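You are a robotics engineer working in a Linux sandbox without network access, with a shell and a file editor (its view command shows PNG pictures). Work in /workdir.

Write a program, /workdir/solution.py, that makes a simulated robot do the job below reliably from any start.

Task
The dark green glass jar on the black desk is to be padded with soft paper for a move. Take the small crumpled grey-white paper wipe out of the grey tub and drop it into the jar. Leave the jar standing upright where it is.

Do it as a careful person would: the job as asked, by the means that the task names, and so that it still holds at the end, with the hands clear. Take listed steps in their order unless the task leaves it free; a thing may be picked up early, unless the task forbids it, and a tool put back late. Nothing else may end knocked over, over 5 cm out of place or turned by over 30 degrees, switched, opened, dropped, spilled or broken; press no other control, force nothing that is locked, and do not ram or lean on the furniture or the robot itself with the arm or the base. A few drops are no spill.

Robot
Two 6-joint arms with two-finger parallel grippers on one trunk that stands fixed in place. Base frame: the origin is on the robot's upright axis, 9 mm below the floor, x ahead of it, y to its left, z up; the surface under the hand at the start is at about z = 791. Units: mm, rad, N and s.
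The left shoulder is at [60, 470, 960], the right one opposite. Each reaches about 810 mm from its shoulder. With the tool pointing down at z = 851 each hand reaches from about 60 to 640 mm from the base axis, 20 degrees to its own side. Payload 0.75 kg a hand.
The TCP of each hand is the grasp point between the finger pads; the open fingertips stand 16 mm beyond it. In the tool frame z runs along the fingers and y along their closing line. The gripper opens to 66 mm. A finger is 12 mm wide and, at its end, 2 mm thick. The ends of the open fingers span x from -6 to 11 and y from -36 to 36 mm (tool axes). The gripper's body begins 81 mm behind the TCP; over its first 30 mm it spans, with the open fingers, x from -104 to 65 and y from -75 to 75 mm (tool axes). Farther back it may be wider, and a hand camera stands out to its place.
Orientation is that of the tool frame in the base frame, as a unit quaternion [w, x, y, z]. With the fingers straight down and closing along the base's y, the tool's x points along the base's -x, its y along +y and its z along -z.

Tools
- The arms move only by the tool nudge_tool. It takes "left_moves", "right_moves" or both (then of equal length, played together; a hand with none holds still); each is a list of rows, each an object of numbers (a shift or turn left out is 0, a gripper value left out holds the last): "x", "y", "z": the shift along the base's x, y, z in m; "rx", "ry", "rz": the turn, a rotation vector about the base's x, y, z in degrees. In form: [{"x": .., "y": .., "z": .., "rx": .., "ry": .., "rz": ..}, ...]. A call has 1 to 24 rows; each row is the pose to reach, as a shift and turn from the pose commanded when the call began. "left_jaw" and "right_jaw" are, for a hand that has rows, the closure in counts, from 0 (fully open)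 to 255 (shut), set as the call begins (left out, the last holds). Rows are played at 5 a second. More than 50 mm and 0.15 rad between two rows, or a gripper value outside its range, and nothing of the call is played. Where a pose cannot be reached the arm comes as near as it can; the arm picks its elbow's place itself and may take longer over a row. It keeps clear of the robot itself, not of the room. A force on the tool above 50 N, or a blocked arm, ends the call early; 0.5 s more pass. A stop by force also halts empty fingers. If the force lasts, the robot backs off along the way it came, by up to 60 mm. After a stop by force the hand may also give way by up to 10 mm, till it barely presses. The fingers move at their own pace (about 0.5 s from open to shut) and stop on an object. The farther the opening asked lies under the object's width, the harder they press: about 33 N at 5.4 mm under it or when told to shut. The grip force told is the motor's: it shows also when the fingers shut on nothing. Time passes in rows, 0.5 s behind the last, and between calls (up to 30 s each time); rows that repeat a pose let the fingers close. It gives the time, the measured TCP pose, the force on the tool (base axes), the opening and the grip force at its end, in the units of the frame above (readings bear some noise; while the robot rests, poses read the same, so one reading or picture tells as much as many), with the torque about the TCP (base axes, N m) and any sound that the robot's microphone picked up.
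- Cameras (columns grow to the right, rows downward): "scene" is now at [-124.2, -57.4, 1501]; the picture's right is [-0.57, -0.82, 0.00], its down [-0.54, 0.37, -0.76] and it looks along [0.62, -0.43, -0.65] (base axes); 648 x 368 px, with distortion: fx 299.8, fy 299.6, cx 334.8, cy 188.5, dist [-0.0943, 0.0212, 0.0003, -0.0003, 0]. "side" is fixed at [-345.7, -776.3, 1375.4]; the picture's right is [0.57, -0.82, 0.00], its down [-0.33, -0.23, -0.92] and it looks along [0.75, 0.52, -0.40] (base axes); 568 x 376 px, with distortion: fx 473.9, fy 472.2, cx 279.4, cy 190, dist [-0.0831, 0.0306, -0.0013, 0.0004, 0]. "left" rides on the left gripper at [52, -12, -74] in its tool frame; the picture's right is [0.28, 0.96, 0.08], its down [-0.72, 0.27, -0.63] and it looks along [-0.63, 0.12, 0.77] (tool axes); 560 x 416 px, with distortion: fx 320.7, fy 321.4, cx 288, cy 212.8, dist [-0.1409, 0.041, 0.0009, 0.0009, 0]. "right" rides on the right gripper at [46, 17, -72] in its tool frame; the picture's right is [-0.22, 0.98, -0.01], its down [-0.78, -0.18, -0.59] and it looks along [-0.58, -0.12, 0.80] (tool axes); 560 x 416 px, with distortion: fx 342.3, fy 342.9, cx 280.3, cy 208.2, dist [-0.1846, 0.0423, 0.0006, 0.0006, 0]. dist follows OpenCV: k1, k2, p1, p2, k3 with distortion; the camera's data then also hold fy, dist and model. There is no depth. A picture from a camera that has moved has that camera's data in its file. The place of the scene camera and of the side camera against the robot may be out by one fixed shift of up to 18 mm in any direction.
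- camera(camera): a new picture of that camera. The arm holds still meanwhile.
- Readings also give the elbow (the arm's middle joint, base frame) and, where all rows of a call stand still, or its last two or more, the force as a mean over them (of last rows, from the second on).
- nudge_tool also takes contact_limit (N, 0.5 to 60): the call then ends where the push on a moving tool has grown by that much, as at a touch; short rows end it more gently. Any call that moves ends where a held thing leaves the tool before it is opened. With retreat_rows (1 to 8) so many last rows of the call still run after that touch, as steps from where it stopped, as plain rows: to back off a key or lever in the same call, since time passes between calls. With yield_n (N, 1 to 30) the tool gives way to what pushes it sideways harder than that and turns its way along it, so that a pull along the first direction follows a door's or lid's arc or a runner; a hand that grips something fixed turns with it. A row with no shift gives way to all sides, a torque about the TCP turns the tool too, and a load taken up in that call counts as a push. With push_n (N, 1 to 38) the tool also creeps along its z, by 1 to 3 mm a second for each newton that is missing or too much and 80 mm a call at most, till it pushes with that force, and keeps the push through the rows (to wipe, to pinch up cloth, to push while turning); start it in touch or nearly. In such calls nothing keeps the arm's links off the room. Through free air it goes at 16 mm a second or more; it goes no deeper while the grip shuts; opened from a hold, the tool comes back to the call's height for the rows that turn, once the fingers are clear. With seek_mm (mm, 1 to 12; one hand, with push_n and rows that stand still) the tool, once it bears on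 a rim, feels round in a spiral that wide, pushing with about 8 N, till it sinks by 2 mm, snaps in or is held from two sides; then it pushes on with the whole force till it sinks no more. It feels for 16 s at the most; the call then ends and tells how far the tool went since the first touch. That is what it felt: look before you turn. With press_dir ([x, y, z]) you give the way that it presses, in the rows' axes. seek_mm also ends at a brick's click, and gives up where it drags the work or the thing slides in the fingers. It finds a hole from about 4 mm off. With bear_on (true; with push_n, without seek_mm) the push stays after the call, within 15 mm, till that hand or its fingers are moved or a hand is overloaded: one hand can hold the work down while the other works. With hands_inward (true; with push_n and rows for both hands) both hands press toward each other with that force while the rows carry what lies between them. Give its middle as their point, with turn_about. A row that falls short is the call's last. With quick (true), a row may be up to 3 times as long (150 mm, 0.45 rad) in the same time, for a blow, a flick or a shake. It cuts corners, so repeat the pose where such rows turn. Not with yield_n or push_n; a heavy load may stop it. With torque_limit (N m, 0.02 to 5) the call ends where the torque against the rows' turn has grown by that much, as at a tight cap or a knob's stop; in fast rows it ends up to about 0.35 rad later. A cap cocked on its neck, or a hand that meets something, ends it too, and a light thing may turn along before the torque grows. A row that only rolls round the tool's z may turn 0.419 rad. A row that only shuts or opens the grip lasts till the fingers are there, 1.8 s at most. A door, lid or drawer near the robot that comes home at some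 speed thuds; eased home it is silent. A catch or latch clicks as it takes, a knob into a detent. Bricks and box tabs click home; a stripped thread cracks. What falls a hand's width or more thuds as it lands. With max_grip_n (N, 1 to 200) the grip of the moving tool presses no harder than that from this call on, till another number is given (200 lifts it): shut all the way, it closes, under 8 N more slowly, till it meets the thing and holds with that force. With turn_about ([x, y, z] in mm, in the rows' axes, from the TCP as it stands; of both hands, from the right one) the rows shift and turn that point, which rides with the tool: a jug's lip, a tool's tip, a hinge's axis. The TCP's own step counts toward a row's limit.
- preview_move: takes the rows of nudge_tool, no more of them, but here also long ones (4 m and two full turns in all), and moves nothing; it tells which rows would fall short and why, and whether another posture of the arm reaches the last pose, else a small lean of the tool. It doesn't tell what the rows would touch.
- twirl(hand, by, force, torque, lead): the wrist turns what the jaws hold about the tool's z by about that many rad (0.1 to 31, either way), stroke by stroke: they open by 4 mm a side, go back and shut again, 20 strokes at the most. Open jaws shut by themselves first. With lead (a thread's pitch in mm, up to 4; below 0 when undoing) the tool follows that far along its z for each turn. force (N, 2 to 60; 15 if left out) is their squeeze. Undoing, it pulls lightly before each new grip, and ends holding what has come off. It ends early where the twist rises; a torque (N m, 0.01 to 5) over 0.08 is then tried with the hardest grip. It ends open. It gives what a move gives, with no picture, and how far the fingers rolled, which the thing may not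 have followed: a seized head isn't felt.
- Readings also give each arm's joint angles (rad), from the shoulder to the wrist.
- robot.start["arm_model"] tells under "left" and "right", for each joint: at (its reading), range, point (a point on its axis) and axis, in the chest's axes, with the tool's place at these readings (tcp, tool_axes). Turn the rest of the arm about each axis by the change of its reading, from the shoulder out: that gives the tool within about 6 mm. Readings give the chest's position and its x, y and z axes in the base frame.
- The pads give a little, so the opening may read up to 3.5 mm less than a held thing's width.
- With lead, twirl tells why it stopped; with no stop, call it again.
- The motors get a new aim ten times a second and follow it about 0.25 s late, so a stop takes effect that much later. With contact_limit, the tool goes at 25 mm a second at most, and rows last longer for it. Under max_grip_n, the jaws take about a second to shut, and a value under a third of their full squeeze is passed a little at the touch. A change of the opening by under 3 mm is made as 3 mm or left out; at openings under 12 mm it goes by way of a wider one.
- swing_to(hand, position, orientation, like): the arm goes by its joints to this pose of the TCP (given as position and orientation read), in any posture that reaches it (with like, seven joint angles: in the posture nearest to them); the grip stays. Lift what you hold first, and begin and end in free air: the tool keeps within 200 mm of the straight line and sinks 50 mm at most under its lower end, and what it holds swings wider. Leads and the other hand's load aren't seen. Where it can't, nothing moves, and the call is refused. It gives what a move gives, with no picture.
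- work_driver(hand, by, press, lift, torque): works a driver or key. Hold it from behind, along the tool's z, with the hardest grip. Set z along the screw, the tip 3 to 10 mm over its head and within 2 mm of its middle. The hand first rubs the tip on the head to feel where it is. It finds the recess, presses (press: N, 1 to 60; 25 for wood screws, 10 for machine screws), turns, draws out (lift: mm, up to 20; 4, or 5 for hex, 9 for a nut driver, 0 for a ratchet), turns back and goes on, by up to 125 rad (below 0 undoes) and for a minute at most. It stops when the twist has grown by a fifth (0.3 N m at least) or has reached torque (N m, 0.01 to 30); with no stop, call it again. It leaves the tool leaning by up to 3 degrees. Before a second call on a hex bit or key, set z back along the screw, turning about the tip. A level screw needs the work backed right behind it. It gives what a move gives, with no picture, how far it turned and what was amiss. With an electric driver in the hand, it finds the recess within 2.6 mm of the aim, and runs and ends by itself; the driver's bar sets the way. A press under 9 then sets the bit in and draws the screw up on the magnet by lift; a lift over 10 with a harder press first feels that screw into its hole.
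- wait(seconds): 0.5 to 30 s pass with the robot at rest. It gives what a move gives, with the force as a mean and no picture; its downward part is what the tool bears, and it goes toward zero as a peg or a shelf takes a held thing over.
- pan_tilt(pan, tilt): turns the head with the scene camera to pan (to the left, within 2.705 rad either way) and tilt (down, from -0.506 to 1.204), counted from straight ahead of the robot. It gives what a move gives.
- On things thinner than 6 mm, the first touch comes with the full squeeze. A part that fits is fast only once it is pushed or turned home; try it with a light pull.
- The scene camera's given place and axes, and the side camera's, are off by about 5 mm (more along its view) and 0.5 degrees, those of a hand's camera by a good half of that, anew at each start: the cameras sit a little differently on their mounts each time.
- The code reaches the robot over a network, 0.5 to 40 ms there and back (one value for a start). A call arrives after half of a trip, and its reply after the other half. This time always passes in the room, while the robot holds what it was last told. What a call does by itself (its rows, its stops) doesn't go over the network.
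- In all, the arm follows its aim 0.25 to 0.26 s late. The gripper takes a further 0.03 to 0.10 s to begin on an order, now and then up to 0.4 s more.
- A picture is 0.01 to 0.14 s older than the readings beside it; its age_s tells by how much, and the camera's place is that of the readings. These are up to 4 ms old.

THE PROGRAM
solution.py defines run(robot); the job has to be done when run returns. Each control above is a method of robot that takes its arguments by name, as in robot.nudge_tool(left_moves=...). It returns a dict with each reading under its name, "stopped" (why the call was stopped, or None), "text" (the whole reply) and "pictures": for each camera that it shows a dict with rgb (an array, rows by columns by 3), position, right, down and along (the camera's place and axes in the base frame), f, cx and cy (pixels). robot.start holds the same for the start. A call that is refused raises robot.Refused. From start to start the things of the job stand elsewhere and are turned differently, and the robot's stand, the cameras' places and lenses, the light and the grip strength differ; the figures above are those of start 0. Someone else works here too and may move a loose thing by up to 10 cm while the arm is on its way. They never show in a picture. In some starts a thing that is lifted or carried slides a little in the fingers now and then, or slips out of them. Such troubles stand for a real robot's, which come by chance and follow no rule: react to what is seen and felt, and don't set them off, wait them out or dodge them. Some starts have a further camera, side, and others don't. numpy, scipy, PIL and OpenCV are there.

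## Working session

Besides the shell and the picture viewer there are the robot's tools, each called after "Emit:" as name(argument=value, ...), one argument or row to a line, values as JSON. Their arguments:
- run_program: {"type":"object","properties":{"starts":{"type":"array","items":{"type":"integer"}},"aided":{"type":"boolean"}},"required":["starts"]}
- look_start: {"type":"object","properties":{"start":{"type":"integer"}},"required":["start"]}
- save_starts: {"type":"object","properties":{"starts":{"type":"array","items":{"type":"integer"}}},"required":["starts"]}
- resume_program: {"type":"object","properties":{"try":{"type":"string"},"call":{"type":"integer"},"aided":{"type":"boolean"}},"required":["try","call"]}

Start 0 reads:
time: 0.0
left_position: [396.8, 470.0, 1122.5]
left_orientation: [-0.006, 0.002, 1.0, 0.001]
left_contact_force: [0.2, -0.8, -0.2]
left_torque: [-0.01, 0.03, 0.0]
left_opening: 66.1
left_grip_force: 0.1
left_joint angles: [0.002, -0.047, 0.0, 1.417, -0.002, 1.784, -0.003]
left_elbow: [105.0, 470.0, 1261.9]
right_position: [385.2, -401.3, 1128.0]
right_orientation: [-0.005, -0.001, 1.0, -0.001]
right_contact_force: [0.5, 0.7, -0.3]
right_torque: [0.0, -0.01, -0.01]
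right_opening: 66.1
right_grip_force: 0.1
right_joint angles: [0.208, -0.059, 0.0, 1.412, 0.002, 1.799, 0.204]
right_elbow: [100.9, -461.0, 1263.0]
chest position: [-0.1, -0.0, 959.8]
chest axes: [[1.0, -0.0001, 0.0], [0.0001, 1.0, 0.0], [0.0, 0.0, 1.0]]
head pan, tilt: [-0.606, 0.712]
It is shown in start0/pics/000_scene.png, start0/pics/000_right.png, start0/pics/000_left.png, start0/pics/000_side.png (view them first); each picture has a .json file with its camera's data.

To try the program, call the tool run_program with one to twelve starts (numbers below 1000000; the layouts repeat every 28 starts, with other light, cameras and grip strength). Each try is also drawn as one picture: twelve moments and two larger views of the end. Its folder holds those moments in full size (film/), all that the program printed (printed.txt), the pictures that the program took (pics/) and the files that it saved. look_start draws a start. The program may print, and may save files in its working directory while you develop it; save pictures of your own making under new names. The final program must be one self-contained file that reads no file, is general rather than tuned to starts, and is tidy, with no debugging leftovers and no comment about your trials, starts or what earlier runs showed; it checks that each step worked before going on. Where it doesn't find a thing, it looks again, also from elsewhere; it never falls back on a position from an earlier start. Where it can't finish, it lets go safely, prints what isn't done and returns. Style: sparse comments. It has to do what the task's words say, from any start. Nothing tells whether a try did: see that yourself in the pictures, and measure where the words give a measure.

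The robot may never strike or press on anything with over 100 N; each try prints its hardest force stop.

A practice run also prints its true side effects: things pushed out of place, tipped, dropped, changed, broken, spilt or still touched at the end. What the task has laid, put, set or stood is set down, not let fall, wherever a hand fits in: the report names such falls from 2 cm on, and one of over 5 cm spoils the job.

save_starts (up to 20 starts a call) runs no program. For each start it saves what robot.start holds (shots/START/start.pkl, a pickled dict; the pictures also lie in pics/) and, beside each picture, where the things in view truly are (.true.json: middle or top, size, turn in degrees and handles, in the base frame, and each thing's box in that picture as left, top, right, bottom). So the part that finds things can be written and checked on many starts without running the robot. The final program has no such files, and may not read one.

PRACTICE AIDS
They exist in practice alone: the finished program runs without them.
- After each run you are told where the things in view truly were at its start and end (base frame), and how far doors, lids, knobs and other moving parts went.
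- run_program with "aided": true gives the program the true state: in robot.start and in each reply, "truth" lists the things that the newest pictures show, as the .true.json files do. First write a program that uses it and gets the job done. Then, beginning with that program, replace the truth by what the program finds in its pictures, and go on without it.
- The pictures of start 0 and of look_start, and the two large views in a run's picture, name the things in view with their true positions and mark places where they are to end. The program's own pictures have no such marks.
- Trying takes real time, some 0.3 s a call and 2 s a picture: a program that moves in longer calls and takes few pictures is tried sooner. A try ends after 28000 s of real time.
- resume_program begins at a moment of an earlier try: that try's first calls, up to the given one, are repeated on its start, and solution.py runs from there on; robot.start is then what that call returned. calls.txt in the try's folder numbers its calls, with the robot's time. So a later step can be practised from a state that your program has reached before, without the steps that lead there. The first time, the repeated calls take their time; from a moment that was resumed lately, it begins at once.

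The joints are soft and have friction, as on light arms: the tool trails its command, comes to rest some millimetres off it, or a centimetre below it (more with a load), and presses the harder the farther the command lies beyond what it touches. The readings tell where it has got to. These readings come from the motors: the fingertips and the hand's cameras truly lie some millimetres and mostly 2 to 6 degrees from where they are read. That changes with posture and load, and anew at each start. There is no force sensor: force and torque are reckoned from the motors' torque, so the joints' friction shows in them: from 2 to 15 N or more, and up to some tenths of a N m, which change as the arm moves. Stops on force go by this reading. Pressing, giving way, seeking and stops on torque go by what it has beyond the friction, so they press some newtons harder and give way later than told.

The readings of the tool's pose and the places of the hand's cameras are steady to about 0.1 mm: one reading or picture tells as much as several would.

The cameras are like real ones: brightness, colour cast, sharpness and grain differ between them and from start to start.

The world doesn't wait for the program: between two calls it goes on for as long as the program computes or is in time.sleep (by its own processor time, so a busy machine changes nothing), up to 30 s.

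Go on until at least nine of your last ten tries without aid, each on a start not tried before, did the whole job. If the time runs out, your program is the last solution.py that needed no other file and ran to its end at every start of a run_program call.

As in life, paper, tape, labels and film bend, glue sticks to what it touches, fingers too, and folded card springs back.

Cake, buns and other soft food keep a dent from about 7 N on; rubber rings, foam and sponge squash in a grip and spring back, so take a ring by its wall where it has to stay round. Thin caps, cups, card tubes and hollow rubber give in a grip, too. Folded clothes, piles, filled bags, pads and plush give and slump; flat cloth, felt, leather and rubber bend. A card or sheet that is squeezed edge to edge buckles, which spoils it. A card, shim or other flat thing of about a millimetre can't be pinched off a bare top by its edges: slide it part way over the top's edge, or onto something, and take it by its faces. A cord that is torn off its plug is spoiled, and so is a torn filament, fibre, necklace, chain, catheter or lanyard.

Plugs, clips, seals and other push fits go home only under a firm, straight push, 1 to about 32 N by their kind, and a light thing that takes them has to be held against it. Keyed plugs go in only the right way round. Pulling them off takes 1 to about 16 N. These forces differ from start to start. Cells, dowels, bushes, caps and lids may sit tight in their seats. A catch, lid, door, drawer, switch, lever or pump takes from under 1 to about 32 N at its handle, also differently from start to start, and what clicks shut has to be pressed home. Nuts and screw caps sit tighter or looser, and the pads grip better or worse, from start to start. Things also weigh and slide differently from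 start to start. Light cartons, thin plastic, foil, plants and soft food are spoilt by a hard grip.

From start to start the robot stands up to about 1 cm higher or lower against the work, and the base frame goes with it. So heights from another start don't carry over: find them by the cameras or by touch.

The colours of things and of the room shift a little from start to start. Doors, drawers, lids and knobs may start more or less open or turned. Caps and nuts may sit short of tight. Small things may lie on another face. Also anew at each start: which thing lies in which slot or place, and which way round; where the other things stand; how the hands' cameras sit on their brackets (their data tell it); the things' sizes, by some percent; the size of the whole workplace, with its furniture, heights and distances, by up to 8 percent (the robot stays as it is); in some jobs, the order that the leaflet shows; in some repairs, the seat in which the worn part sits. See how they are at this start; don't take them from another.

```bash
cd /workdir; ls -laR . | head -50; cat start0/pics/*.json; nproc; python3 -c "import cv2,numpy,scipy;print(cv2.__version__,numpy.__version__,scipy.__version__)"
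```

```text
.:
total 16
drwxr-xr-x  4 agent agent 4096 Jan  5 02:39 .
drwxr-xr-x 22 root  root  4096 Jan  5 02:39 ..
drwxr-xr-x  2 agent agent 4096 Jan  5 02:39 pics
drwxr-xr-x  3 agent agent 4096 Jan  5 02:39 start0

./pics:
total 8
drwxr-xr-x 2 agent agent 4096 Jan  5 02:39 .
drwxr-xr-x 4 agent agent 4096 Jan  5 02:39 ..

./start0:
total 12
drwxr-xr-x 3 agent agent 4096 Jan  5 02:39 .
drwxr-xr-x 4 agent agent 4096 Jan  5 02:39 ..
drwxr-xr-x 2 agent agent 4096 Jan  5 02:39 pics

./start0/pics:
total 1244
drwxr-xr-x 2 agent agent   4096 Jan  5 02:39 .
drwxr-xr-x 3 agent agent   4096 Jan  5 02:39 ..
-rw-r--r-- 1 agent agent    274 Jan  1  1970 000_left.json
-rw-r--r-- 1 agent agent 281908 Jan  1  1970 000_left.png
-rw-r--r-- 1 agent agent    274 Jan  1  1970 000_right.json
-rw-r--r-- 1 agent agent 362112 Jan  1  1970 000_right.png
-rw-r--r-- 1 agent agent    276 Jan  1  1970 000_scene.json
-rw-r--r-- 1 agent agent 317712 Jan  1  1970 000_scene.png
-rw-r--r-- 1 agent agent    277 Jan  1  1970 000_side.json
-rw-r--r-- 1 agent agent 280799 Jan  1  1970 000_side.png
{"position": [346.4, 458.3, 1196.4], "right": [-0.2813, 0.9565, -0.0777], "down": [0.7335, 0.2664, 0.6253], "along": [0.6188, 0.1188, -0.7765], "f": 320.7, "cx": 288.0, "cy": 212.8, "fy": 321.4, "dist": [-0.1409, 0.041, 0.0009, 0.0009, 0], "model": "radial", "age_s": 0.045}{"position": [340.0, -384.0, 1201.1], "right": [0.2157, 0.9765, 0.0046], "down": [0.7904, -0.1773, 0.5864], "along": [0.5734, -0.1229, -0.81], "f": 342.3, "cx": 280.3, "cy": 208.2, "fy": 342.9, "dist": [-0.1846, 0.0423, 0.0006, 0.0006, 0], "model": "radial", "age_s": 0.026}{"position": [-124.2, -57.4, 1501.0], "right": [-0.5698, -0.8218, 0.0], "down": [-0.5371, 0.3723, -0.7569], "along": [0.622, -0.4313, -0.6535], "f": 299.8, "cx": 334.8, "cy":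 188.5, "fy": 299.6, "dist": [-0.0943, 0.0212, 0.0003, -0.0003, 0], "model": "radial", "age_s": 0.053}{"position": [-345.7, -776.3, 1375.4], "right": [0.5725, -0.8199, 0.0], "down": [-0.3306, -0.2308, -0.9151], "along": [0.7503, 0.5239, -0.4032], "f": 473.9, "cx": 279.4, "cy": 190.0, "fy": 472.2, "dist": [-0.0831, 0.0306, -0.0013, 0.0004, 0], "model": "radial", "age_s": 0.065}2
4.12.0 2.3.5 1.16.1
```

View /workdir/start0/pics/000_scene.png

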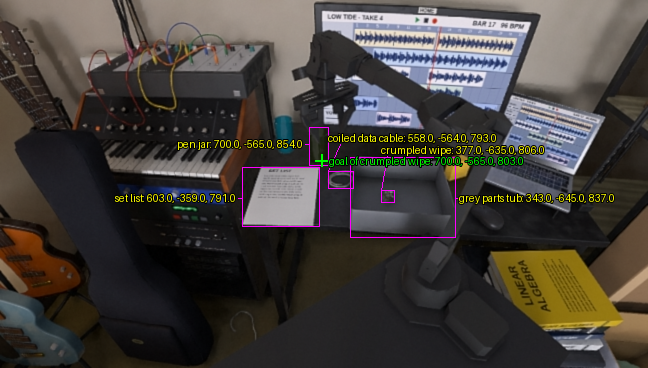

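View /workdir/start0/pics/000_right.png

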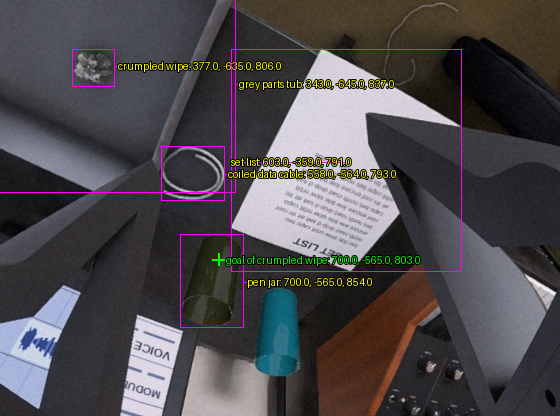

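View /workdir/start0/pics/000_left.png

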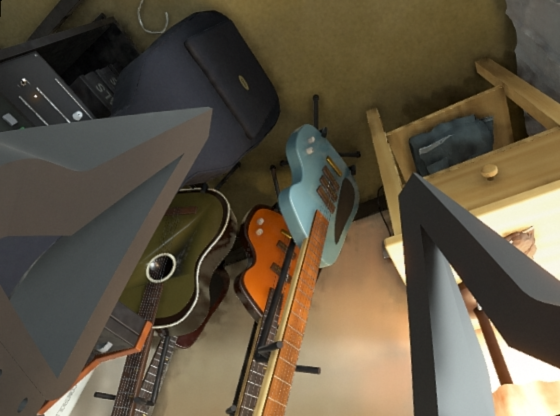

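View /workdir/start0/pics/000_side.png

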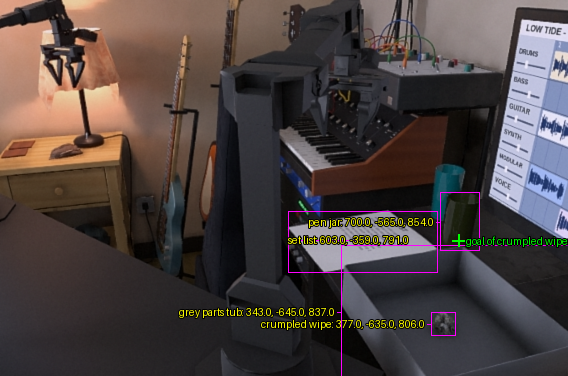

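Emit:
save_starts(
  starts=[0,1,2,3,4,5,6,7,8,9,10,11,12,13,14,15,16,17,18,19],
)

```text
shots/0: start.pkl, pics/000_scene.true.json, pics/000_right.true.json, pics/000_left.true.json, pics/000_side.true.json
shots/1: start.pkl, pics/000_scene.true.json, pics/000_right.true.json, pics/000_left.true.json, pics/000_side.true.json
shots/2: start.pkl, pics/000_scene.true.json, pics/000_right.true.json, pics/000_left.true.json, pics/000_side.true.json
shots/3: start.pkl, pics/000_scene.true.json, pics/000_right.true.json, pics/000_left.true.json, pics/000_side.true.json
shots/4: start.pkl, pics/000_scene.true.json, pics/000_right.true.json, pics/000_left.true.json, pics/000_side.true.json
shots/5: start.pkl, pics/000_scene.true.json, pics/000_right.true.json, pics/000_left.true.json, pics/000_side.true.json
shots/6: start.pkl, pics/000_scene.true.json, pics/000_right.true.json, pics/000_left.true.json, pics/000_side.true.json
shots/7: start.pkl, pics/000_scene.true.json, pics/000_right.true.json, pics/000_left.true.json, pics/000_side.true.json
shots/8: start.pkl, pics/000_scene.true.json, pics/000_right.true.json, pics/000_left.true.json, pics/000_side.true.json
shots/9: start.pkl, pics/000_scene.true.json, pics/000_right.true.json, pics/000_left.true.json, pics/000_side.true.json
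shots/10: start.pkl, pics/000_scene.true.json, pics/000_right.true.json, pics/000_left.true.json, pics/000_side.true.json
shots/11: start.pkl, pics/000_scene.true.json, pics/000_right.true.json, pics/000_left.true.json, pics/000_side.true.json
shots/12: start.pkl, pics/000_scene.true.json, pics/000_right.true.json, pics/000_left.true.json, pics/000_side.true.json
shots/13: start.pkl, pics/000_scene.true.json, pics/000_right.true.json, pics/000_left.true.json, pics/000_side.true.json
shots/14: start.pkl, pics/000_scene.true.json, pics/000_right.true.json, pics/000_left.true.json, pics/000_side.true.json
shots/15: start.pkl, pics/000_scene.true.json, pics/000_right.true.json, pics/000_left.true.json, pics/000_side.true.json
shots/16: start.pkl, pics/000_scene.true.json, pics/000_right.true.json, pics/000_left.true.json, pics/000_side.true.json
shots/17: start.pkl, pics/000_scene.true.json, pics/000_right.true.json, pics/000_left.true.json, pics/000_side.true.json
shots/18: start.pkl, pics/000_scene.true.json, pics/000_right.true.json, pics/000_left.true.json, pics/000_side.true.json
shots/19: start.pkl, pics/000_scene.true.json, pics/000_right.true.json, pics/000_left.true.json, pics/000_side.true.json
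```

```bash
cd /workdir; ls shots shots/0 shots/0/*; cat shots/0/pics/*true.json
```

```text
shots/0/start.pkl

shots:
0
1
10
11
12
13
14
15
16
17
18
19
2
3
4
5
6
7
8
9

shots/0:
pics
start.pkl

shots/0/pics:
000_left.json
000_left.png
000_left.true.json
000_right.json
000_right.png
000_right.true.json
000_scene.json
000_scene.png
000_scene.true.json
000_side.json
000_side.png
000_side.true.json
{"time_s": 0.0, "things": [{"name": "crumpled wipe", "centre": [377.0, -635.0, 806.0], "corners": [[381.0, -654.0, 795.0], [399.0, -636.0, 798.0], [377.0, -617.0, 797.0], [358.0, -644.0, 803.0]], "top_z": 825.0}, {"name": "pen jar", "centre": [700.0, -565.0, 854.0], "size": [72.0, 70.0, 127.0], "yaw": 37.0, "tilt": 0, "foot_top_z": [791.0, 918.0]}, {"name": "grey parts tub", "centre": [343.0, -645.0, 837.0], "size": [304.0, 264.0, 91.0], "yaw": -130.0, "tilt": 0, "foot_top_z": [791.0, 882.0]}, {"name": "set list", "centre": [603.0, -359.0, 791.0], "corners": [[658.0, -536.0, 791.0], [787.0, -356.0, 791.0], [548.0, -183.0, 791.0], [418.0, -362.0, 793.0]], "top_z": 793.0, "own_corners": [[548.0, -183.0, 791.0], [418.0, -362.0, 793.0], [658.0, -536.0, 791.0], [787.0, -356.0, 791.0]], "lies_open": 1.0}, {"name": "coiled data cable", "centre": [558.0, -564.0, 793.0], "corners": [[593.0, -577.0, 793.0], [561.0, -520.0, 793.0], [512.0, -555.0, 793.0], [549.0, -626.0, 793.0]], "top_z": 793.0}]}{"time_s": 0.0, "things": [{"name": "crumpled wipe", "centre": [377.0, -635.0, 806.0], "corners": [[381.0, -654.0, 795.0], [399.0, -636.0, 798.0], [377.0, -617.0, 797.0], [358.0, -644.0, 803.0]], "top_z": 825.0, "box": [72, 49, 114, 86]}, {"name": "pen jar", "centre": [700.0, -565.0, 854.0], "size": [72.0, 70.0, 127.0], "yaw": 37.0, "tilt": 0, "foot_top_z": [791.0, 918.0], "box": [180, 234, 243,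 327]}, {"name": "grey parts tub", "centre": [343.0, -645.0, 837.0], "size": [304.0, 264.0, 91.0], "yaw": -130.0, "tilt": 0, "foot_top_z": [791.0, 882.0], "box": [-17, -25, 235, 192]}, {"name": "set list", "centre": [603.0, -359.0, 791.0], "corners": [[658.0, -536.0, 791.0], [787.0, -356.0, 791.0], [548.0, -183.0, 791.0], [418.0, -362.0, 793.0]], "top_z": 793.0, "own_corners": [[548.0, -183.0, 791.0], [418.0, -362.0, 793.0], [658.0, -536.0, 791.0], [787.0, -356.0, 791.0]], "lies_open": 1.0, "box": [231, 49, 461, 271]}, {"name": "coiled data cable", "centre": [558.0, -564.0, 793.0], "corners": [[593.0, -577.0, 793.0], [561.0, -520.0, 793.0], [512.0, -555.0, 793.0], [549.0, -626.0, 793.0]], "top_z": 793.0, "box": [161, 146, 224, 200]}]}{"time_s": 0.0, "things": [{"name": "crumpled wipe", "centre": [377.0, -635.0, 806.0], "corners": [[381.0, -654.0, 795.0], [399.0, -636.0, 798.0], [377.0, -617.0, 797.0], [358.0, -644.0, 803.0]], "top_z": 825.0, "box": [381, 190, 394, 202]}, {"name": "pen jar", "centre": [700.0, -565.0, 854.0], "size": [72.0, 70.0, 127.0], "yaw": 37.0, "tilt": 0, "foot_top_z": [791.0, 918.0], "box": [309, 127, 328, 165]}, {"name": "grey parts tub", "centre": [343.0, -645.0, 837.0], "size": [304.0, 264.0, 91.0], "yaw": -130.0, "tilt": 0, "foot_top_z": [791.0, 882.0], "box": [350, 157, 455, 237]}, {"name": "set list", "centre": [603.0, -359.0, 791.0], "corners": [[658.0, -536.0, 791.0], [787.0, -356.0, 791.0], [548.0, -183.0, 791.0], [418.0, -362.0, 793.0]], "top_z": 793.0, "own_corners": [[548.0, -183.0, 791.0], [418.0, -362.0, 793.0], [658.0, -536.0, 791.0], [787.0, -356.0, 791.0]], "lies_open": 1.0, "box": [242, 167, 319, 226]}, {"name": "coiled data cable", "centre": [558.0, -564.0, 793.0], "corners": [[593.0, -577.0, 793.0], [561.0, -520.0, 793.0], [512.0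, -555.0, 793.0], [549.0, -626.0, 793.0]], "top_z": 793.0, "box": [328, 171, 353, 188]}]}{"time_s": 0.0, "things": [{"name": "crumpled wipe", "centre": [377.0, -635.0, 806.0], "corners": [[381.0, -654.0, 795.0], [399.0, -636.0, 798.0], [377.0, -617.0, 797.0], [358.0, -644.0, 803.0]], "top_z": 825.0, "box": [431, 312, 455, 335]}, {"name": "pen jar", "centre": [700.0, -565.0, 854.0], "size": [72.0, 70.0, 127.0], "yaw": 37.0, "tilt": 0, "foot_top_z": [791.0, 918.0], "box": [440, 192, 479, 250]}, {"name": "grey parts tub", "centre": [343.0, -645.0, 837.0], "size": [304.0, 264.0, 91.0], "yaw": -130.0, "tilt": 0, "foot_top_z": [791.0, 882.0], "box": [341, 245, 573, 386]}, {"name": "set list", "centre": [603.0, -359.0, 791.0], "corners": [[658.0, -536.0, 791.0], [787.0, -356.0, 791.0], [548.0, -183.0, 791.0], [418.0, -362.0, 793.0]], "top_z": 793.0, "own_corners": [[548.0, -183.0, 791.0], [418.0, -362.0, 793.0], [658.0, -536.0, 791.0], [787.0, -356.0, 791.0]], "lies_open": 1.0, "box": [288, 211, 437, 272]}, {"name": "coiled data cable", "centre": [558.0, -564.0, 793.0], "corners": [[593.0, -577.0, 793.0], [561.0, -520.0, 793.0], [512.0, -555.0, 793.0], [549.0, -626.0, 793.0]], "top_z": 793.0}]}
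```

Emit:
save_starts(
  starts=[20,21,22,23,24,25,26,27,28,29,30,31,32,33,34,35,36,37,38,39],
)

```text
shots/20: start.pkl, pics/000_scene.true.json, pics/000_right.true.json, pics/000_left.true.json, pics/000_side.true.json
shots/21: start.pkl, pics/000_scene.true.json, pics/000_right.true.json, pics/000_left.true.json, pics/000_side.true.json
shots/22: start.pkl, pics/000_scene.true.json, pics/000_right.true.json, pics/000_left.true.json, pics/000_side.true.json
shots/23: start.pkl, pics/000_scene.true.json, pics/000_right.true.json, pics/000_left.true.json, pics/000_side.true.json
shots/24: start.pkl, pics/000_scene.true.json, pics/000_right.true.json, pics/000_left.true.json, pics/000_side.true.json
shots/25: start.pkl, pics/000_scene.true.json, pics/000_right.true.json, pics/000_left.true.json, pics/000_side.true.json
shots/26: start.pkl, pics/000_scene.true.json, pics/000_right.true.json, pics/000_left.true.json, pics/000_side.true.json
shots/27: start.pkl, pics/000_scene.true.json, pics/000_right.true.json, pics/000_left.true.json, pics/000_side.true.json
shots/28: start.pkl, pics/000_scene.true.json, pics/000_right.true.json, pics/000_left.true.json, pics/000_side.true.json
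shots/29: start.pkl, pics/000_scene.true.json, pics/000_right.true.json, pics/000_left.true.json, pics/000_side.true.json
shots/30: start.pkl, pics/000_scene.true.json, pics/000_right.true.json, pics/000_left.true.json, pics/000_side.true.json
shots/31: start.pkl, pics/000_scene.true.json, pics/000_right.true.json, pics/000_left.true.json, pics/000_side.true.json
shots/32: start.pkl, pics/000_scene.true.json, pics/000_right.true.json, pics/000_left.true.json, pics/000_side.true.json
shots/33: start.pkl, pics/000_scene.true.json, pics/000_right.true.json, pics/000_left.true.json, pics/000_side.true.json
shots/34: start.pkl, pics/000_scene.true.json, pics/000_right.true.json, pics/000_left.true.json, pics/000_side.true.json
shots/35: start.pkl, pics/000_scene.true.json, pics/000_right.true.json, pics/000_left.true.json, pics/000_side.true.json
shots/36: start.pkl, pics/000_scene.true.json, pics/000_right.true.json, pics/000_left.true.json, pics/000_side.true.json
shots/37: start.pkl, pics/000_scene.true.json, pics/000_right.true.json, pics/000_left.true.json, pics/000_side.true.json
shots/38: start.pkl, pics/000_scene.true.json, pics/000_right.true.json, pics/000_left.true.json, pics/000_side.true.json
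shots/39: start.pkl, pics/000_scene.true.json, pics/000_right.true.json, pics/000_left.true.json, pics/000_side.true.json
```

```bash
cd /workdir; cat > tab.py <<'E'
import pickle,json,glob,numpy as np,os
def truth(s):
    T={}
    for f in glob.glob(f'shots/{s}/pics/*.true.json'):
        for t in json.load(open(f))['things']:
            T.setdefault(t['name'],dict(t,boxes={}))
            if 'box' in t: T[t['name']]['boxes'][f.split('_')[-1].split('.')[0]]=t['box']
    return T
if __name__=='__main__':
  for s in sorted(map(int,os.listdir('shots'))):
    d=pickle.load(open(f'shots/{s}/start.pkl','rb'));T=truth(s)
    if s==0:
        for k,v in d.items():
            if k!='pictures':print(k,v)
        print({k:v for k,v in d['pictures']['right'].items() if k!='rgb'})
    w,j,t=T['crumpled wipe'],T['pen jar'],T['grey parts tub']
    print(s,w['centre'],w['top_z'],'J',j['centre'],j['size'],j['foot_top_z'],'T',t['centre'],t['size'],t['yaw'],d['right_position'],d['left_position'],list(d['pictures']),d.get('head pan, tilt'),len(T))
E
python3 tab.py
```

```text
stopped None
text time: 0.0
left_position: [396.8, 470.0, 1122.5]
left_orientation: [-0.006, 0.002, 1.0, 0.001]
left_contact_force: [0.2, -0.8, -0.2]
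left_torque: [-0.01, 0.03, 0.0]
left_opening: 66.1
left_grip_force: 0.1
left_joint angles: [0.002, -0.047, 0.0, 1.417, -0.002, 1.784, -0.003]
left_elbow: [105.0, 470.0, 1261.9]
right_position: [385.2, -401.3, 1128.0]
right_orientation: [-0.005, -0.001, 1.0, -0.001]
right_contact_force: [0.5, 0.7, -0.3]
right_torque: [0.0, -0.01, -0.01]
right_opening: 66.1
right_grip_force: 0.1
right_joint angles: [0.208, -0.059, 0.0, 1.412, 0.002, 1.799, 0.204]
right_elbow: [100.9, -461.0, 1263.0]
chest position: [-0.1, -0.0, 959.8]
chest axes: [[1.0, -0.0001, 0.0], [0.0001, 1.0, 0.0], [0.0, 0.0, 1.0]]
head pan, tilt: [-0.606, 0.712]
time 0.0
left_position [396.8, 470.0, 1122.5]
left_orientation [-0.006, 0.002, 1.0, 0.001]
left_contact_force [0.2, -0.8, -0.2]
left_torque [-0.01, 0.03, 0.0]
left_opening 66.1
left_grip_force 0.1
left_joint angles [0.002, -0.047, 0.0, 1.417, -0.002, 1.784, -0.003]
left_elbow [105.0, 470.0, 1261.9]
right_position [385.2, -401.3, 1128.0]
right_orientation [-0.005, -0.001, 1.0, -0.001]
right_contact_force [0.5, 0.7, -0.3]
right_torque [0.0, -0.01, -0.01]
right_opening 66.1
right_grip_force 0.1
right_joint angles [0.208, -0.059, 0.0, 1.412, 0.002, 1.799, 0.204]
right_elbow [100.9, -461.0, 1263.0]
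chest position [-0.1, -0.0, 959.8]
chest axes [[1.0, -0.0001, 0.0], [0.0001, 1.0, 0.0], [0.0, 0.0, 1.0]]
head pan, tilt [-0.606, 0.712]
arm_model {'left': {'at': [0.0014, -0.04695, 0.0, 1.41756, -0.00262, 1.78408, -0.00279], 'range': [[-3.05433, 3.05433], [-1.81514, 1.22173], [0.0, 0.0], [0.03491, 3.10669], [-3.05433, 3.05433], [-1.8326, 2.19911], [-3.05433, 3.05433]], 'point': [[60.0, 470.0, -48.1], [60.0, 470.0, 0.0], [60.0, 470.0, 0.0], [105.4, 469.9, 302.5], [301.4, 469.7, 342.2], [399.4, 469.5, 362.1], [398.1, 469.8, 257.4]], 'axis': [[0.0, 0.0, -1.0], [0.0014, 1.0, 0.0], [0.0, 0.0, 0.0], [0.0014, 1.0, 0.0], [-0.98, 0.0013, -0.1988], [0.0008, 1.0, 0.0025], [0.0131, -0.0025, 0.9999]], 'slides': [False, False, False, False, False, False, False], 'tcp': [396.9, 470.0, 162.4], 'tool_axes': [[-0.9999, 0.0027, 0.0123], [0.0028, 1.0, 0.0025], [-0.0123, 0.0025, -0.9999]]}, 'right': {'at': [0.20735, -0.05882, 0.0, 1.41249, 0.00122, 1.79978, 0.2042], 'range': [[-3.05433, 3.05433], [-1.81514, 1.22173], [0.0, 0.0], [0.03491, 3.10669], [-3.05433, 3.05433], [-1.8326, 2.19911], [-3.05433, 3.05433]], 'point': [[60.0, -470.0, -48.0], [60.0, -470.0, 0.0], [60.0, -470.0, 0.0], [100.9, -461.4, 303.0], [292.0, -421.2, 346.1], [387.6, -401.1, 367.6], [386.4, -401.2, 262.9]], 'axis': [[0.0, 0.0, 1.0], [-0.2059, 0.9786, 0.0], [0.0, 0.0, 0.0], [-0.2059, 0.9786, 0.0], [0.9556, 0.2011, 0.2154], [-0.2062, 0.9785, 0.0012], [-0.0118, -0.0013, -0.9999]], 'slides': [False, False, False, False, False, False, False], 'tcp': [385.3, -401.3, 167.9], 'tool_axes': [[-0.9999, -0.0026, 0.0111], [-0.0026, 1.0, -0.0012], [-0.011, -0.0013, -0.9999]]}}
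{'position': array([ 340. , -384. , 1201.1]), 'right': array([0.2157, 0.9765, 0.0046]), 'down': array([ 0.7904, -0.1773,  0.5864]), 'along': array([ 0.5734, -0.1229, -0.81  ]), 'f': 342.3, 'cx': 280.3, 'cy': 208.2, 'fy': 342.9, 'dist': array([-0.1846,  0.0423,  0.0006,  0.0006,  0.    ]), 'model': 'radial', 'age_s': 0.026}
0 [377.0, -635.0, 806.0] 825.0 J [700.0, -565.0, 854.0] [72.0, 70.0, 127.0] [791.0, 918.0] T [343.0, -645.0, 837.0] [304.0, 264.0, 91.0] -130.0 [385.2, -401.3, 1128.0] [396.8, 470.0, 1122.5] ['scene', 'right', 'left', 'side'] [-0.606, 0.712] 5
1 [373.0, -122.0, 773.0] 792.0 J [547.0, 150.0, 821.0] [70.0, 69.0, 124.0] [758.0, 883.0] T [357.0, -152.0, 802.0] [294.0, 255.0, 88.0] -84.0 [316.7, -158.6, 1068.4] [273.3, 97.9, 1067.9] ['scene', 'right', 'left', 'side'] [-0.278, 0.909] 16
2 [402.0, -119.0, 775.0] 794.0 J [600.0, 148.0, 823.0] [71.0, 69.0, 125.0] [760.0, 885.0] T [385.0, -149.0, 805.0] [294.0, 255.0, 88.0] -85.0 [261.0, -126.8, 1071.2] [271.5, 102.2, 1071.0] ['scene', 'right', 'left', 'side'] [0.201, 0.925] 13Traceback (most recent call last):
  File "/workdir/tab.py", line 16, in <module>
    w,j,t=T['crumpled wipe'],T['pen jar'],T['grey parts tub']
                                          ~^^^^^^^^^^^^^^^^^^
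KeyError: 'grey parts tub'
```

```bash
cd /workdir; cat > tab.py <<'E'
import pickle,json,glob,numpy as np,os
def truth(s):
    T={}
    for f in glob.glob(f'shots/{s}/pics/*.true.json'):
        for t in json.load(open(f))['things']:
            T.setdefault(t['name'],dict(t,boxes={}))
            if 'box' in t: T[t['name']]['boxes'][f.split('_')[-1].split('.')[0]]=t['box']
    return T
if __name__=='__main__':
  I=lambda v:[int(x) for x in v] if v is not None else None
  names=set()
  for s in sorted(map(int,os.listdir('shots'))):
    d=pickle.load(open(f'shots/{s}/start.pkl','rb'));T=truth(s);names|=set(T)
    w,j,t=T.get('crumpled wipe',{}),T.get('pen jar',{}),T.get('grey parts tub',{})
    print(s,I(w.get('centre')),w.get('top_z'),'J',I(j.get('centre')),I(j.get('size')),I(j.get('foot_top_z')),'T',I(t.get('centre')),I(t.get('size')),t.get('yaw'),I(d['right_position']),I(d['left_position']),len(d['pictures']),d.get('head pan, tilt'),len(T),[k[:2] for k in w.get('boxes',[])],[k[:2] for k in j.get('boxes',[])])
  print(names)
E
python3 tab.py
python3 - <<'E'
import cv2,numpy as np,pickle
for cam in ['scene','right','left','side']:
  for k in range(0,40,12):
    ims=[]
    for s in range(k,k+12):
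        im=np.zeros((368,648,3),np.uint8) if cam=='scene' else np.zeros((416,568,3),np.uint8)
        if s<40:
            p=pickle.load(open(f'shots/{s}/start.pkl','rb'))['pictures']
            if cam in p:
                a=p[cam]['rgb'][...,::-1];im[:a.shape[0],:a.shape[1]]=a
        cv2.putText(im,str(s),(5,20),0,.7,(0,255,255),2);ims.append(im)
    cv2.imwrite(f'pics/m_{cam}_{k}.png',np.vstack([np.hstack(ims[i:i+3]) for i in range(0,12,3)]))
E
```

```text
0 [377, -635, 806] 825.0 J [700, -565, 854] [72, 70, 127] [791, 918] T [343, -645, 837] [304, 264, 91] -130.0 [385, -401, 1128] [396, 470, 1122] 4 [-0.606, 0.712] 5 ['si', 'sc', 'ri'] ['si', 'sc', 'ri']
1 [373, -122, 773] 792.0 J [547, 150, 821] [70, 69, 124] [758, 883] T [357, -152, 802] [294, 255, 88] -84.0 [316, -158, 1068] [273, 97, 1067] 4 [-0.278, 0.909] 16 ['si', 'sc', 'ri', 'le'] ['si', 'sc', 'ri', 'le']
2 [402, -119, 775] 794.0 J [600, 148, 823] [71, 69, 125] [760, 885] T [385, -149, 805] [294, 255, 88] -85.0 [261, -126, 1071] [271, 102, 1071] 4 [0.201, 0.925] 13 ['si', 'sc', 'ri', 'le'] ['si', 'sc', 'le']
3 [699, 328, 809] 829.0 J [626, 671, 856] [73, 71, 128] [792, 920] T None None None [300, -470, 1157] [283, 308, 1183] 4 [0.627, 0.712] 2 ['si', 'sc', 'le'] ['si', 'sc', 'le']
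4 [705, 221, 807] 826.0 J [632, 596, 856] [73, 71, 128] [792, 920] T None None None [300, -469, 1157] [374, 461, 1107] 4 [0.192, 0.658] 16 ['si', 'sc'] ['si', 'sc', 'le']
5 [384, -132, 709] 726.0 J [579, 109, 750] [64, 63, 114] [694, 807] T [367, -160, 739] [292, 253, 88] -87.0 [324, -141, 1040] [324, 142, 1039] 4 [0.316, 0.754] 16 ['si', 'sc', 'ri', 'le'] ['si', 'sc', 'le']
6 [384, -50, 699] 715.0 J [577, 232, 741] [64, 62, 112] [685, 798] T [368, -78, 726] [274, 238, 82] -86.0 [347, -67, 982] [442, 314, 1027] 4 [-0.073, 0.836] 16 ['si', 'sc', 'ri'] ['si', 'sc', 'le']
7 [378, -33, 701] 718.0 J [571, 211, 742] [64, 62, 113] [685, 798] T [361, -61, 729] [284, 246, 85] -87.0 [346, -74, 1005] [354, 222, 1034] 4 [-0.061, 0.785] 16 ['si', 'sc', 'ri', 'le'] ['si', 'sc', 'le']
8 [714, 350, 802] 821.0 J [694, 650, 851] [72, 70, 127] [787, 914] T None None None [300, -470, 1157] [296, 452, 1187] 4 [0.208, 0.468] 12 ['si', 'sc', 'le'] ['si', 'sc', 'le']
9 [448, -67, 733] 751.0 J [625, 211, 775] [66, 64, 117] [717, 833] T [435, -93, 766] [314, 272, 94] -83.0 [331, -123, 1018] [344, 238, 1044] 4 [-0.269, 0.901] 16 ['si', 'sc', 'ri', 'le'] ['si', 'sc', 'le']
10 [434, -125, 708] 725.0 J [635, 70, 748] [64, 62, 112] [692, 805] T [414, -147, 739] [299, 259, 90] -92.0 [378, -176, 989] [340, 97, 1029] 4 [0.251, 0.901] 16 ['si', 'sc', 'ri', 'le'] ['si', 'sc', 'ri', 'le']
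11 [426, -78, 706] 723.0 J [629, 102, 748] [63, 61, 111] [693, 804] T [407, -104, 733] [271, 235, 81] -92.0 [333, -117, 1018] [362, 209, 1018] 4 [-0.016, 0.749] 16 ['si', 'sc', 'ri'] ['si', 'sc', 'le']
12 [356, -122, 788] 807.0 J [557, 161, 836] [71, 69, 125] [773, 898] T [337, -150, 817] [294, 254, 88] -91.0 [274, -96, 1084] [269, 108, 1083] 4 [0.182, 0.679] 15 ['si', 'sc', 'ri', 'le'] ['si', 'sc', 'ri', 'le']
13 [648, 193, 810] 829.0 J [623, 597, 859] [73, 71, 128] [795, 923] T None None None [300, -470, 1158] [374, 411, 1109] 4 [0.707, 0.569] 16 ['si', 'sc', 'le'] ['si', 'sc', 'le']
14 [387, 16, 709] 726.0 J [563, 302, 752] [64, 63, 113] [696, 809] T [372, -12, 737] [276, 239, 83] -83.0 [353, -9, 992] [391, 422, 1051] 4 [0.513, 0.744] 16 ['si', 'sc', 'ri'] ['si', 'sc', 'le']
15 [564, 38, 790] 808.0 J [767, 273, 838] [72, 70, 126] [775, 901] T [547, 7, 820] [300, 260, 90] -85.0 [286, -47, 1085] [273, 226, 1142] 4 [0.019, 0.789] 3 ['si', 'sc', 'ri'] ['si', 'sc', 'le']
16 [589, -4, 793] 812.0 J [777, 317, 841] [72, 70, 126] [778, 904] T None None None [376, -652, 1075] [337, 248, 1090] 4 [0.168, 0.597] 10 ['si', 'sc'] ['si', 'sc', 'le']
17 [435, 340, 701] 718.0 J [450, 759, 744] [63, 61, 111] [688, 800] T [441, 311, 727] [260, 225, 78] -46.0 [289, 22, 1005] [289, 430, 1066] 4 [0.817, 0.653] 12 ['si', 'sc', 'le'] ['si', 'sc', 'le']
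18 [392, -165, 720] 737.0 J [631, 110, 761] [65, 63, 114] [704, 819] T [374, -187, 751] [301, 261, 90] -97.0 [309, -171, 1088] [262, 124, 1093] 4 [-0.206, 0.949] 12 ['si', 'sc', 'ri', 'le'] ['si', 'sc', 'ri', 'le']
19 [360, -192, 725] 742.0 J [567, 155, 767] [66, 64, 116] [708, 825] T [343, -215, 757] [311, 269, 93] -94.0 [318, -155, 1062] [339, 101, 1040] 4 [-0.01, 1.031] 16 ['si', 'sc', 'ri'] ['si', 'sc', 'ri', 'le']
20 [454, -549, 794] 814.0 J [690, -278, 843] [73, 71, 128] [779, 907] T None None None [373, -467, 1093] [398, 470, 1092] 4 [-0.646, 0.585] 16 ['si', 'sc', 'ri'] ['si', 'sc']
21 [636, 276, 802] 821.0 J [594, 613, 850] [72, 70, 127] [787, 913] T None None None [300, -470, 1158] [289, 302, 1188] 4 [0.415, 0.52] 2 ['si', 'sc', 'le'] ['si', 'sc', 'le']
22 [357, -68, 725] 742.0 J [565, 96, 767] [65, 64, 115] [709, 824] T [343, -91, 757] [310, 269, 93] -88.0 [320, -150, 1058] [328, 133, 1035] 4 [0.449, 0.934] 16 ['si', 'sc', 'ri', 'le'] ['si', 'sc', 'ri', 'le']
23 [108, -947, 791] 810.0 J [580, -894, 840] [72, 70, 127] [776, 904] T [75, -956, 821] [298, 258, 89] -130.0 [145, -724, 1110] [396, 470, 1111] 4 [-1.33, 0.6] 10 ['si', 'sc', 'ri'] ['si', 'sc', 'ri']
24 [413, -85, 787] 806.0 J [693, 192, 835] [71, 69, 125] [772, 897] T [391, -111, 817] [301, 261, 90] -97.0 [273, -99, 1082] [264, 120, 1083] 4 [0.22, 0.738] 6 ['si', 'sc', 'ri', 'le'] ['si', 'le']
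25 [381, -143, 719] 737.0 J [606, 2, 763] [65, 63, 115] [706, 821] T [361, -166, 746] [265, 230, 80] -97.0 [345, -236, 1071] [337, 108, 1006] 4 [0.346, 0.728] 16 ['si', 'sc', 'ri'] ['si', 'sc', 'ri', 'le']
26 [379, -137, 784] 803.0 J [640, 170, 831] [70, 69, 124] [769, 894] T [359, -167, 815] [306, 265, 92] -90.0 [267, -112, 1113] [264, 119, 1079] 4 [-0.108, 0.782] 15 ['si', 'sc', 'ri', 'le'] ['si', 'sc', 'le']
27 [426, -64, 706] 723.0 J [606, 200, 749] [63, 62, 112] [693, 805] T [410, -89, 732] [262, 227, 79] -87.0 [279, -76, 1059] [301, 187, 1077] 4 [0.042, 0.745] 16 ['si', 'sc', 'ri', 'le'] ['si', 'sc', 'le']
28 [377, -635, 806] 825.0 J [700, -565, 854] [72, 70, 127] [791, 918] T [344, -645, 837] [304, 264, 91] -130.0 [339, -447, 1104] [396, 470, 1099] 4 [-0.906, 0.784] 5 ['si', 'sc', 'ri'] ['si', 'sc', 'ri']
29 [373, -122, 773] 792.0 J [547, 149, 821] [70, 69, 124] [758, 883] T [357, -152, 802] [294, 255, 88] -84.0 [274, -95, 1067] [316, 160, 1068] 4 [-0.374, 1.047] 16 ['si', 'sc', 'ri', 'le'] ['si', 'sc', 'ri', 'le']
30 [402, -119, 775] 794.0 J [600, 148, 823] [71, 69, 125] [760, 885] T [385, -149, 805] [294, 255, 88] -85.0 [276, -86, 1070] [273, 96, 1071] 4 [0.213, 0.798] 12 ['si', 'sc', 'ri', 'le'] ['si', 'sc', 'le']
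31 [699, 330, 809] 829.0 J [626, 671, 856] [73, 71, 128] [792, 920] T None None None [300, -470, 1157] [316, 396, 1158] 4 [0.527, 0.354] 9 ['si', 'sc', 'le'] ['si', 'sc', 'le']
32 [705, 221, 807] 826.0 J [632, 596, 856] [73, 71, 128] [792, 920] T None None None [300, -469, 1157] [262, 326, 1191] 4 [0.222, 0.702] 4 ['si', 'sc', 'le'] ['si', 'sc', 'le']
33 [384, -132, 709] 726.0 J [579, 109, 750] [64, 63, 114] [694, 807] T [366, -160, 739] [292, 253, 88] -87.0 [317, -158, 1066] [338, 103, 1022] 4 [-0.298, 0.759] 16 ['si', 'sc', 'ri', 'le'] ['si', 'sc', 'le']
34 [384, -50, 699] 715.0 J [577, 232, 741] [64, 62, 112] [685, 798] T [368, -78, 726] [274, 238, 82] -86.0 [351, -46, 982] [362, 288, 1036] 4 [-0.19, 0.805] 16 ['si', 'sc', 'ri', 'le'] ['si', 'sc', 'ri', 'le']
35 [378, -33, 701] 718.0 J [571, 211, 742] [64, 62, 113] [685, 798] T [361, -61, 729] [284, 246, 85] -87.0 [351, -44, 1013] [371, 276, 1090] 4 [0.321, 0.955] 16 ['si', 'sc', 'ri'] ['si', 'sc', 'le']
36 [714, 350, 802] 821.0 J [694, 650, 851] [72, 70, 127] [787, 914] T None None None [299, -470, 1157] [275, 369, 1101] 4 [0.623, 0.613] 9 ['si', 'sc', 'le'] ['si', 'sc', 'le']
37 [448, -69, 733] 751.0 J [625, 211, 775] [66, 64, 117] [717, 833] T [435, -94, 766] [314, 272, 94] -83.0 [347, -69, 1018] [290, 204, 1103] 4 [0.079, 0.867] 16 ['si', 'sc', 'ri', 'le'] ['si', 'sc', 'ri', 'le']
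38 [435, -124, 708] 725.0 J [635, 70, 748] [64, 62, 112] [692, 805] T [414, -147, 739] [299, 259, 90] -92.0 [309, -172, 1093] [328, 131, 1015] 4 [-0.335, 1.007] 16 ['si', 'sc', 'ri', 'le'] ['si', 'sc', 'le']
39 [426, -78, 706] 723.0 J [629, 102, 748] [63, 61, 111] [693, 804] T [407, -104, 733] [271, 235, 81] -92.0 [327, -135, 989] [324, 143, 1015] 4 [-0.159, 0.883] 16 ['si', 'sc', 'ri', 'le'] ['si', 'sc', 'ri', 'le']
{'synthesizer high f key', 'green patch cable free plug', 'modular synth pan knob', 'book', 'grey parts tub', 'arm lamp light switch', 'synthesizer mod wheel', 'synthesizer low b key', 'balled sock', 'coiled data cable', 'synthesizer tempo knob', 'pen jar', 'synthesizer release knob', 'orange patch cable source plug', 'synthesizer high a key', 'green patch cable', 'synthesizer high f sharp key', 'laptop enter button', 'travel flask', 'synthesizer low g sharp key', 'bedside lamp', 'synthesizer high e key', 'synthesizer low g key', 'synthesizer high g sharp key', 'green patch cable source plug', 'synthesizer power switch', 'synthesizer low c key', 'synthesizer low a sharp key', 'set list', 'synthesizer high b key', 'synthesizer low a key', 'crumpled wipe', 'drinking glass', 'synthesizer low e key', 'computer mouse', 'modular synth volume knob', 'synthesizer high g key', 'synthesizer spread knob', 'synthesizer low f sharp key', 'synthesizer high a sharp key', 'memory stick', 'synthesizer low d key', 'modular synth step two knob', 'synthesizer high d sharp key', 'synthesizer low c sharp key', 'electric guitar low-e peg', 'synthesizer mid c key', 'bedside lamp light switch', 'synthesizer volume knob', 'synthesizer low d sharp key', 'synthesizer low f key', 'note block', 'modular synth power switch'}
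```

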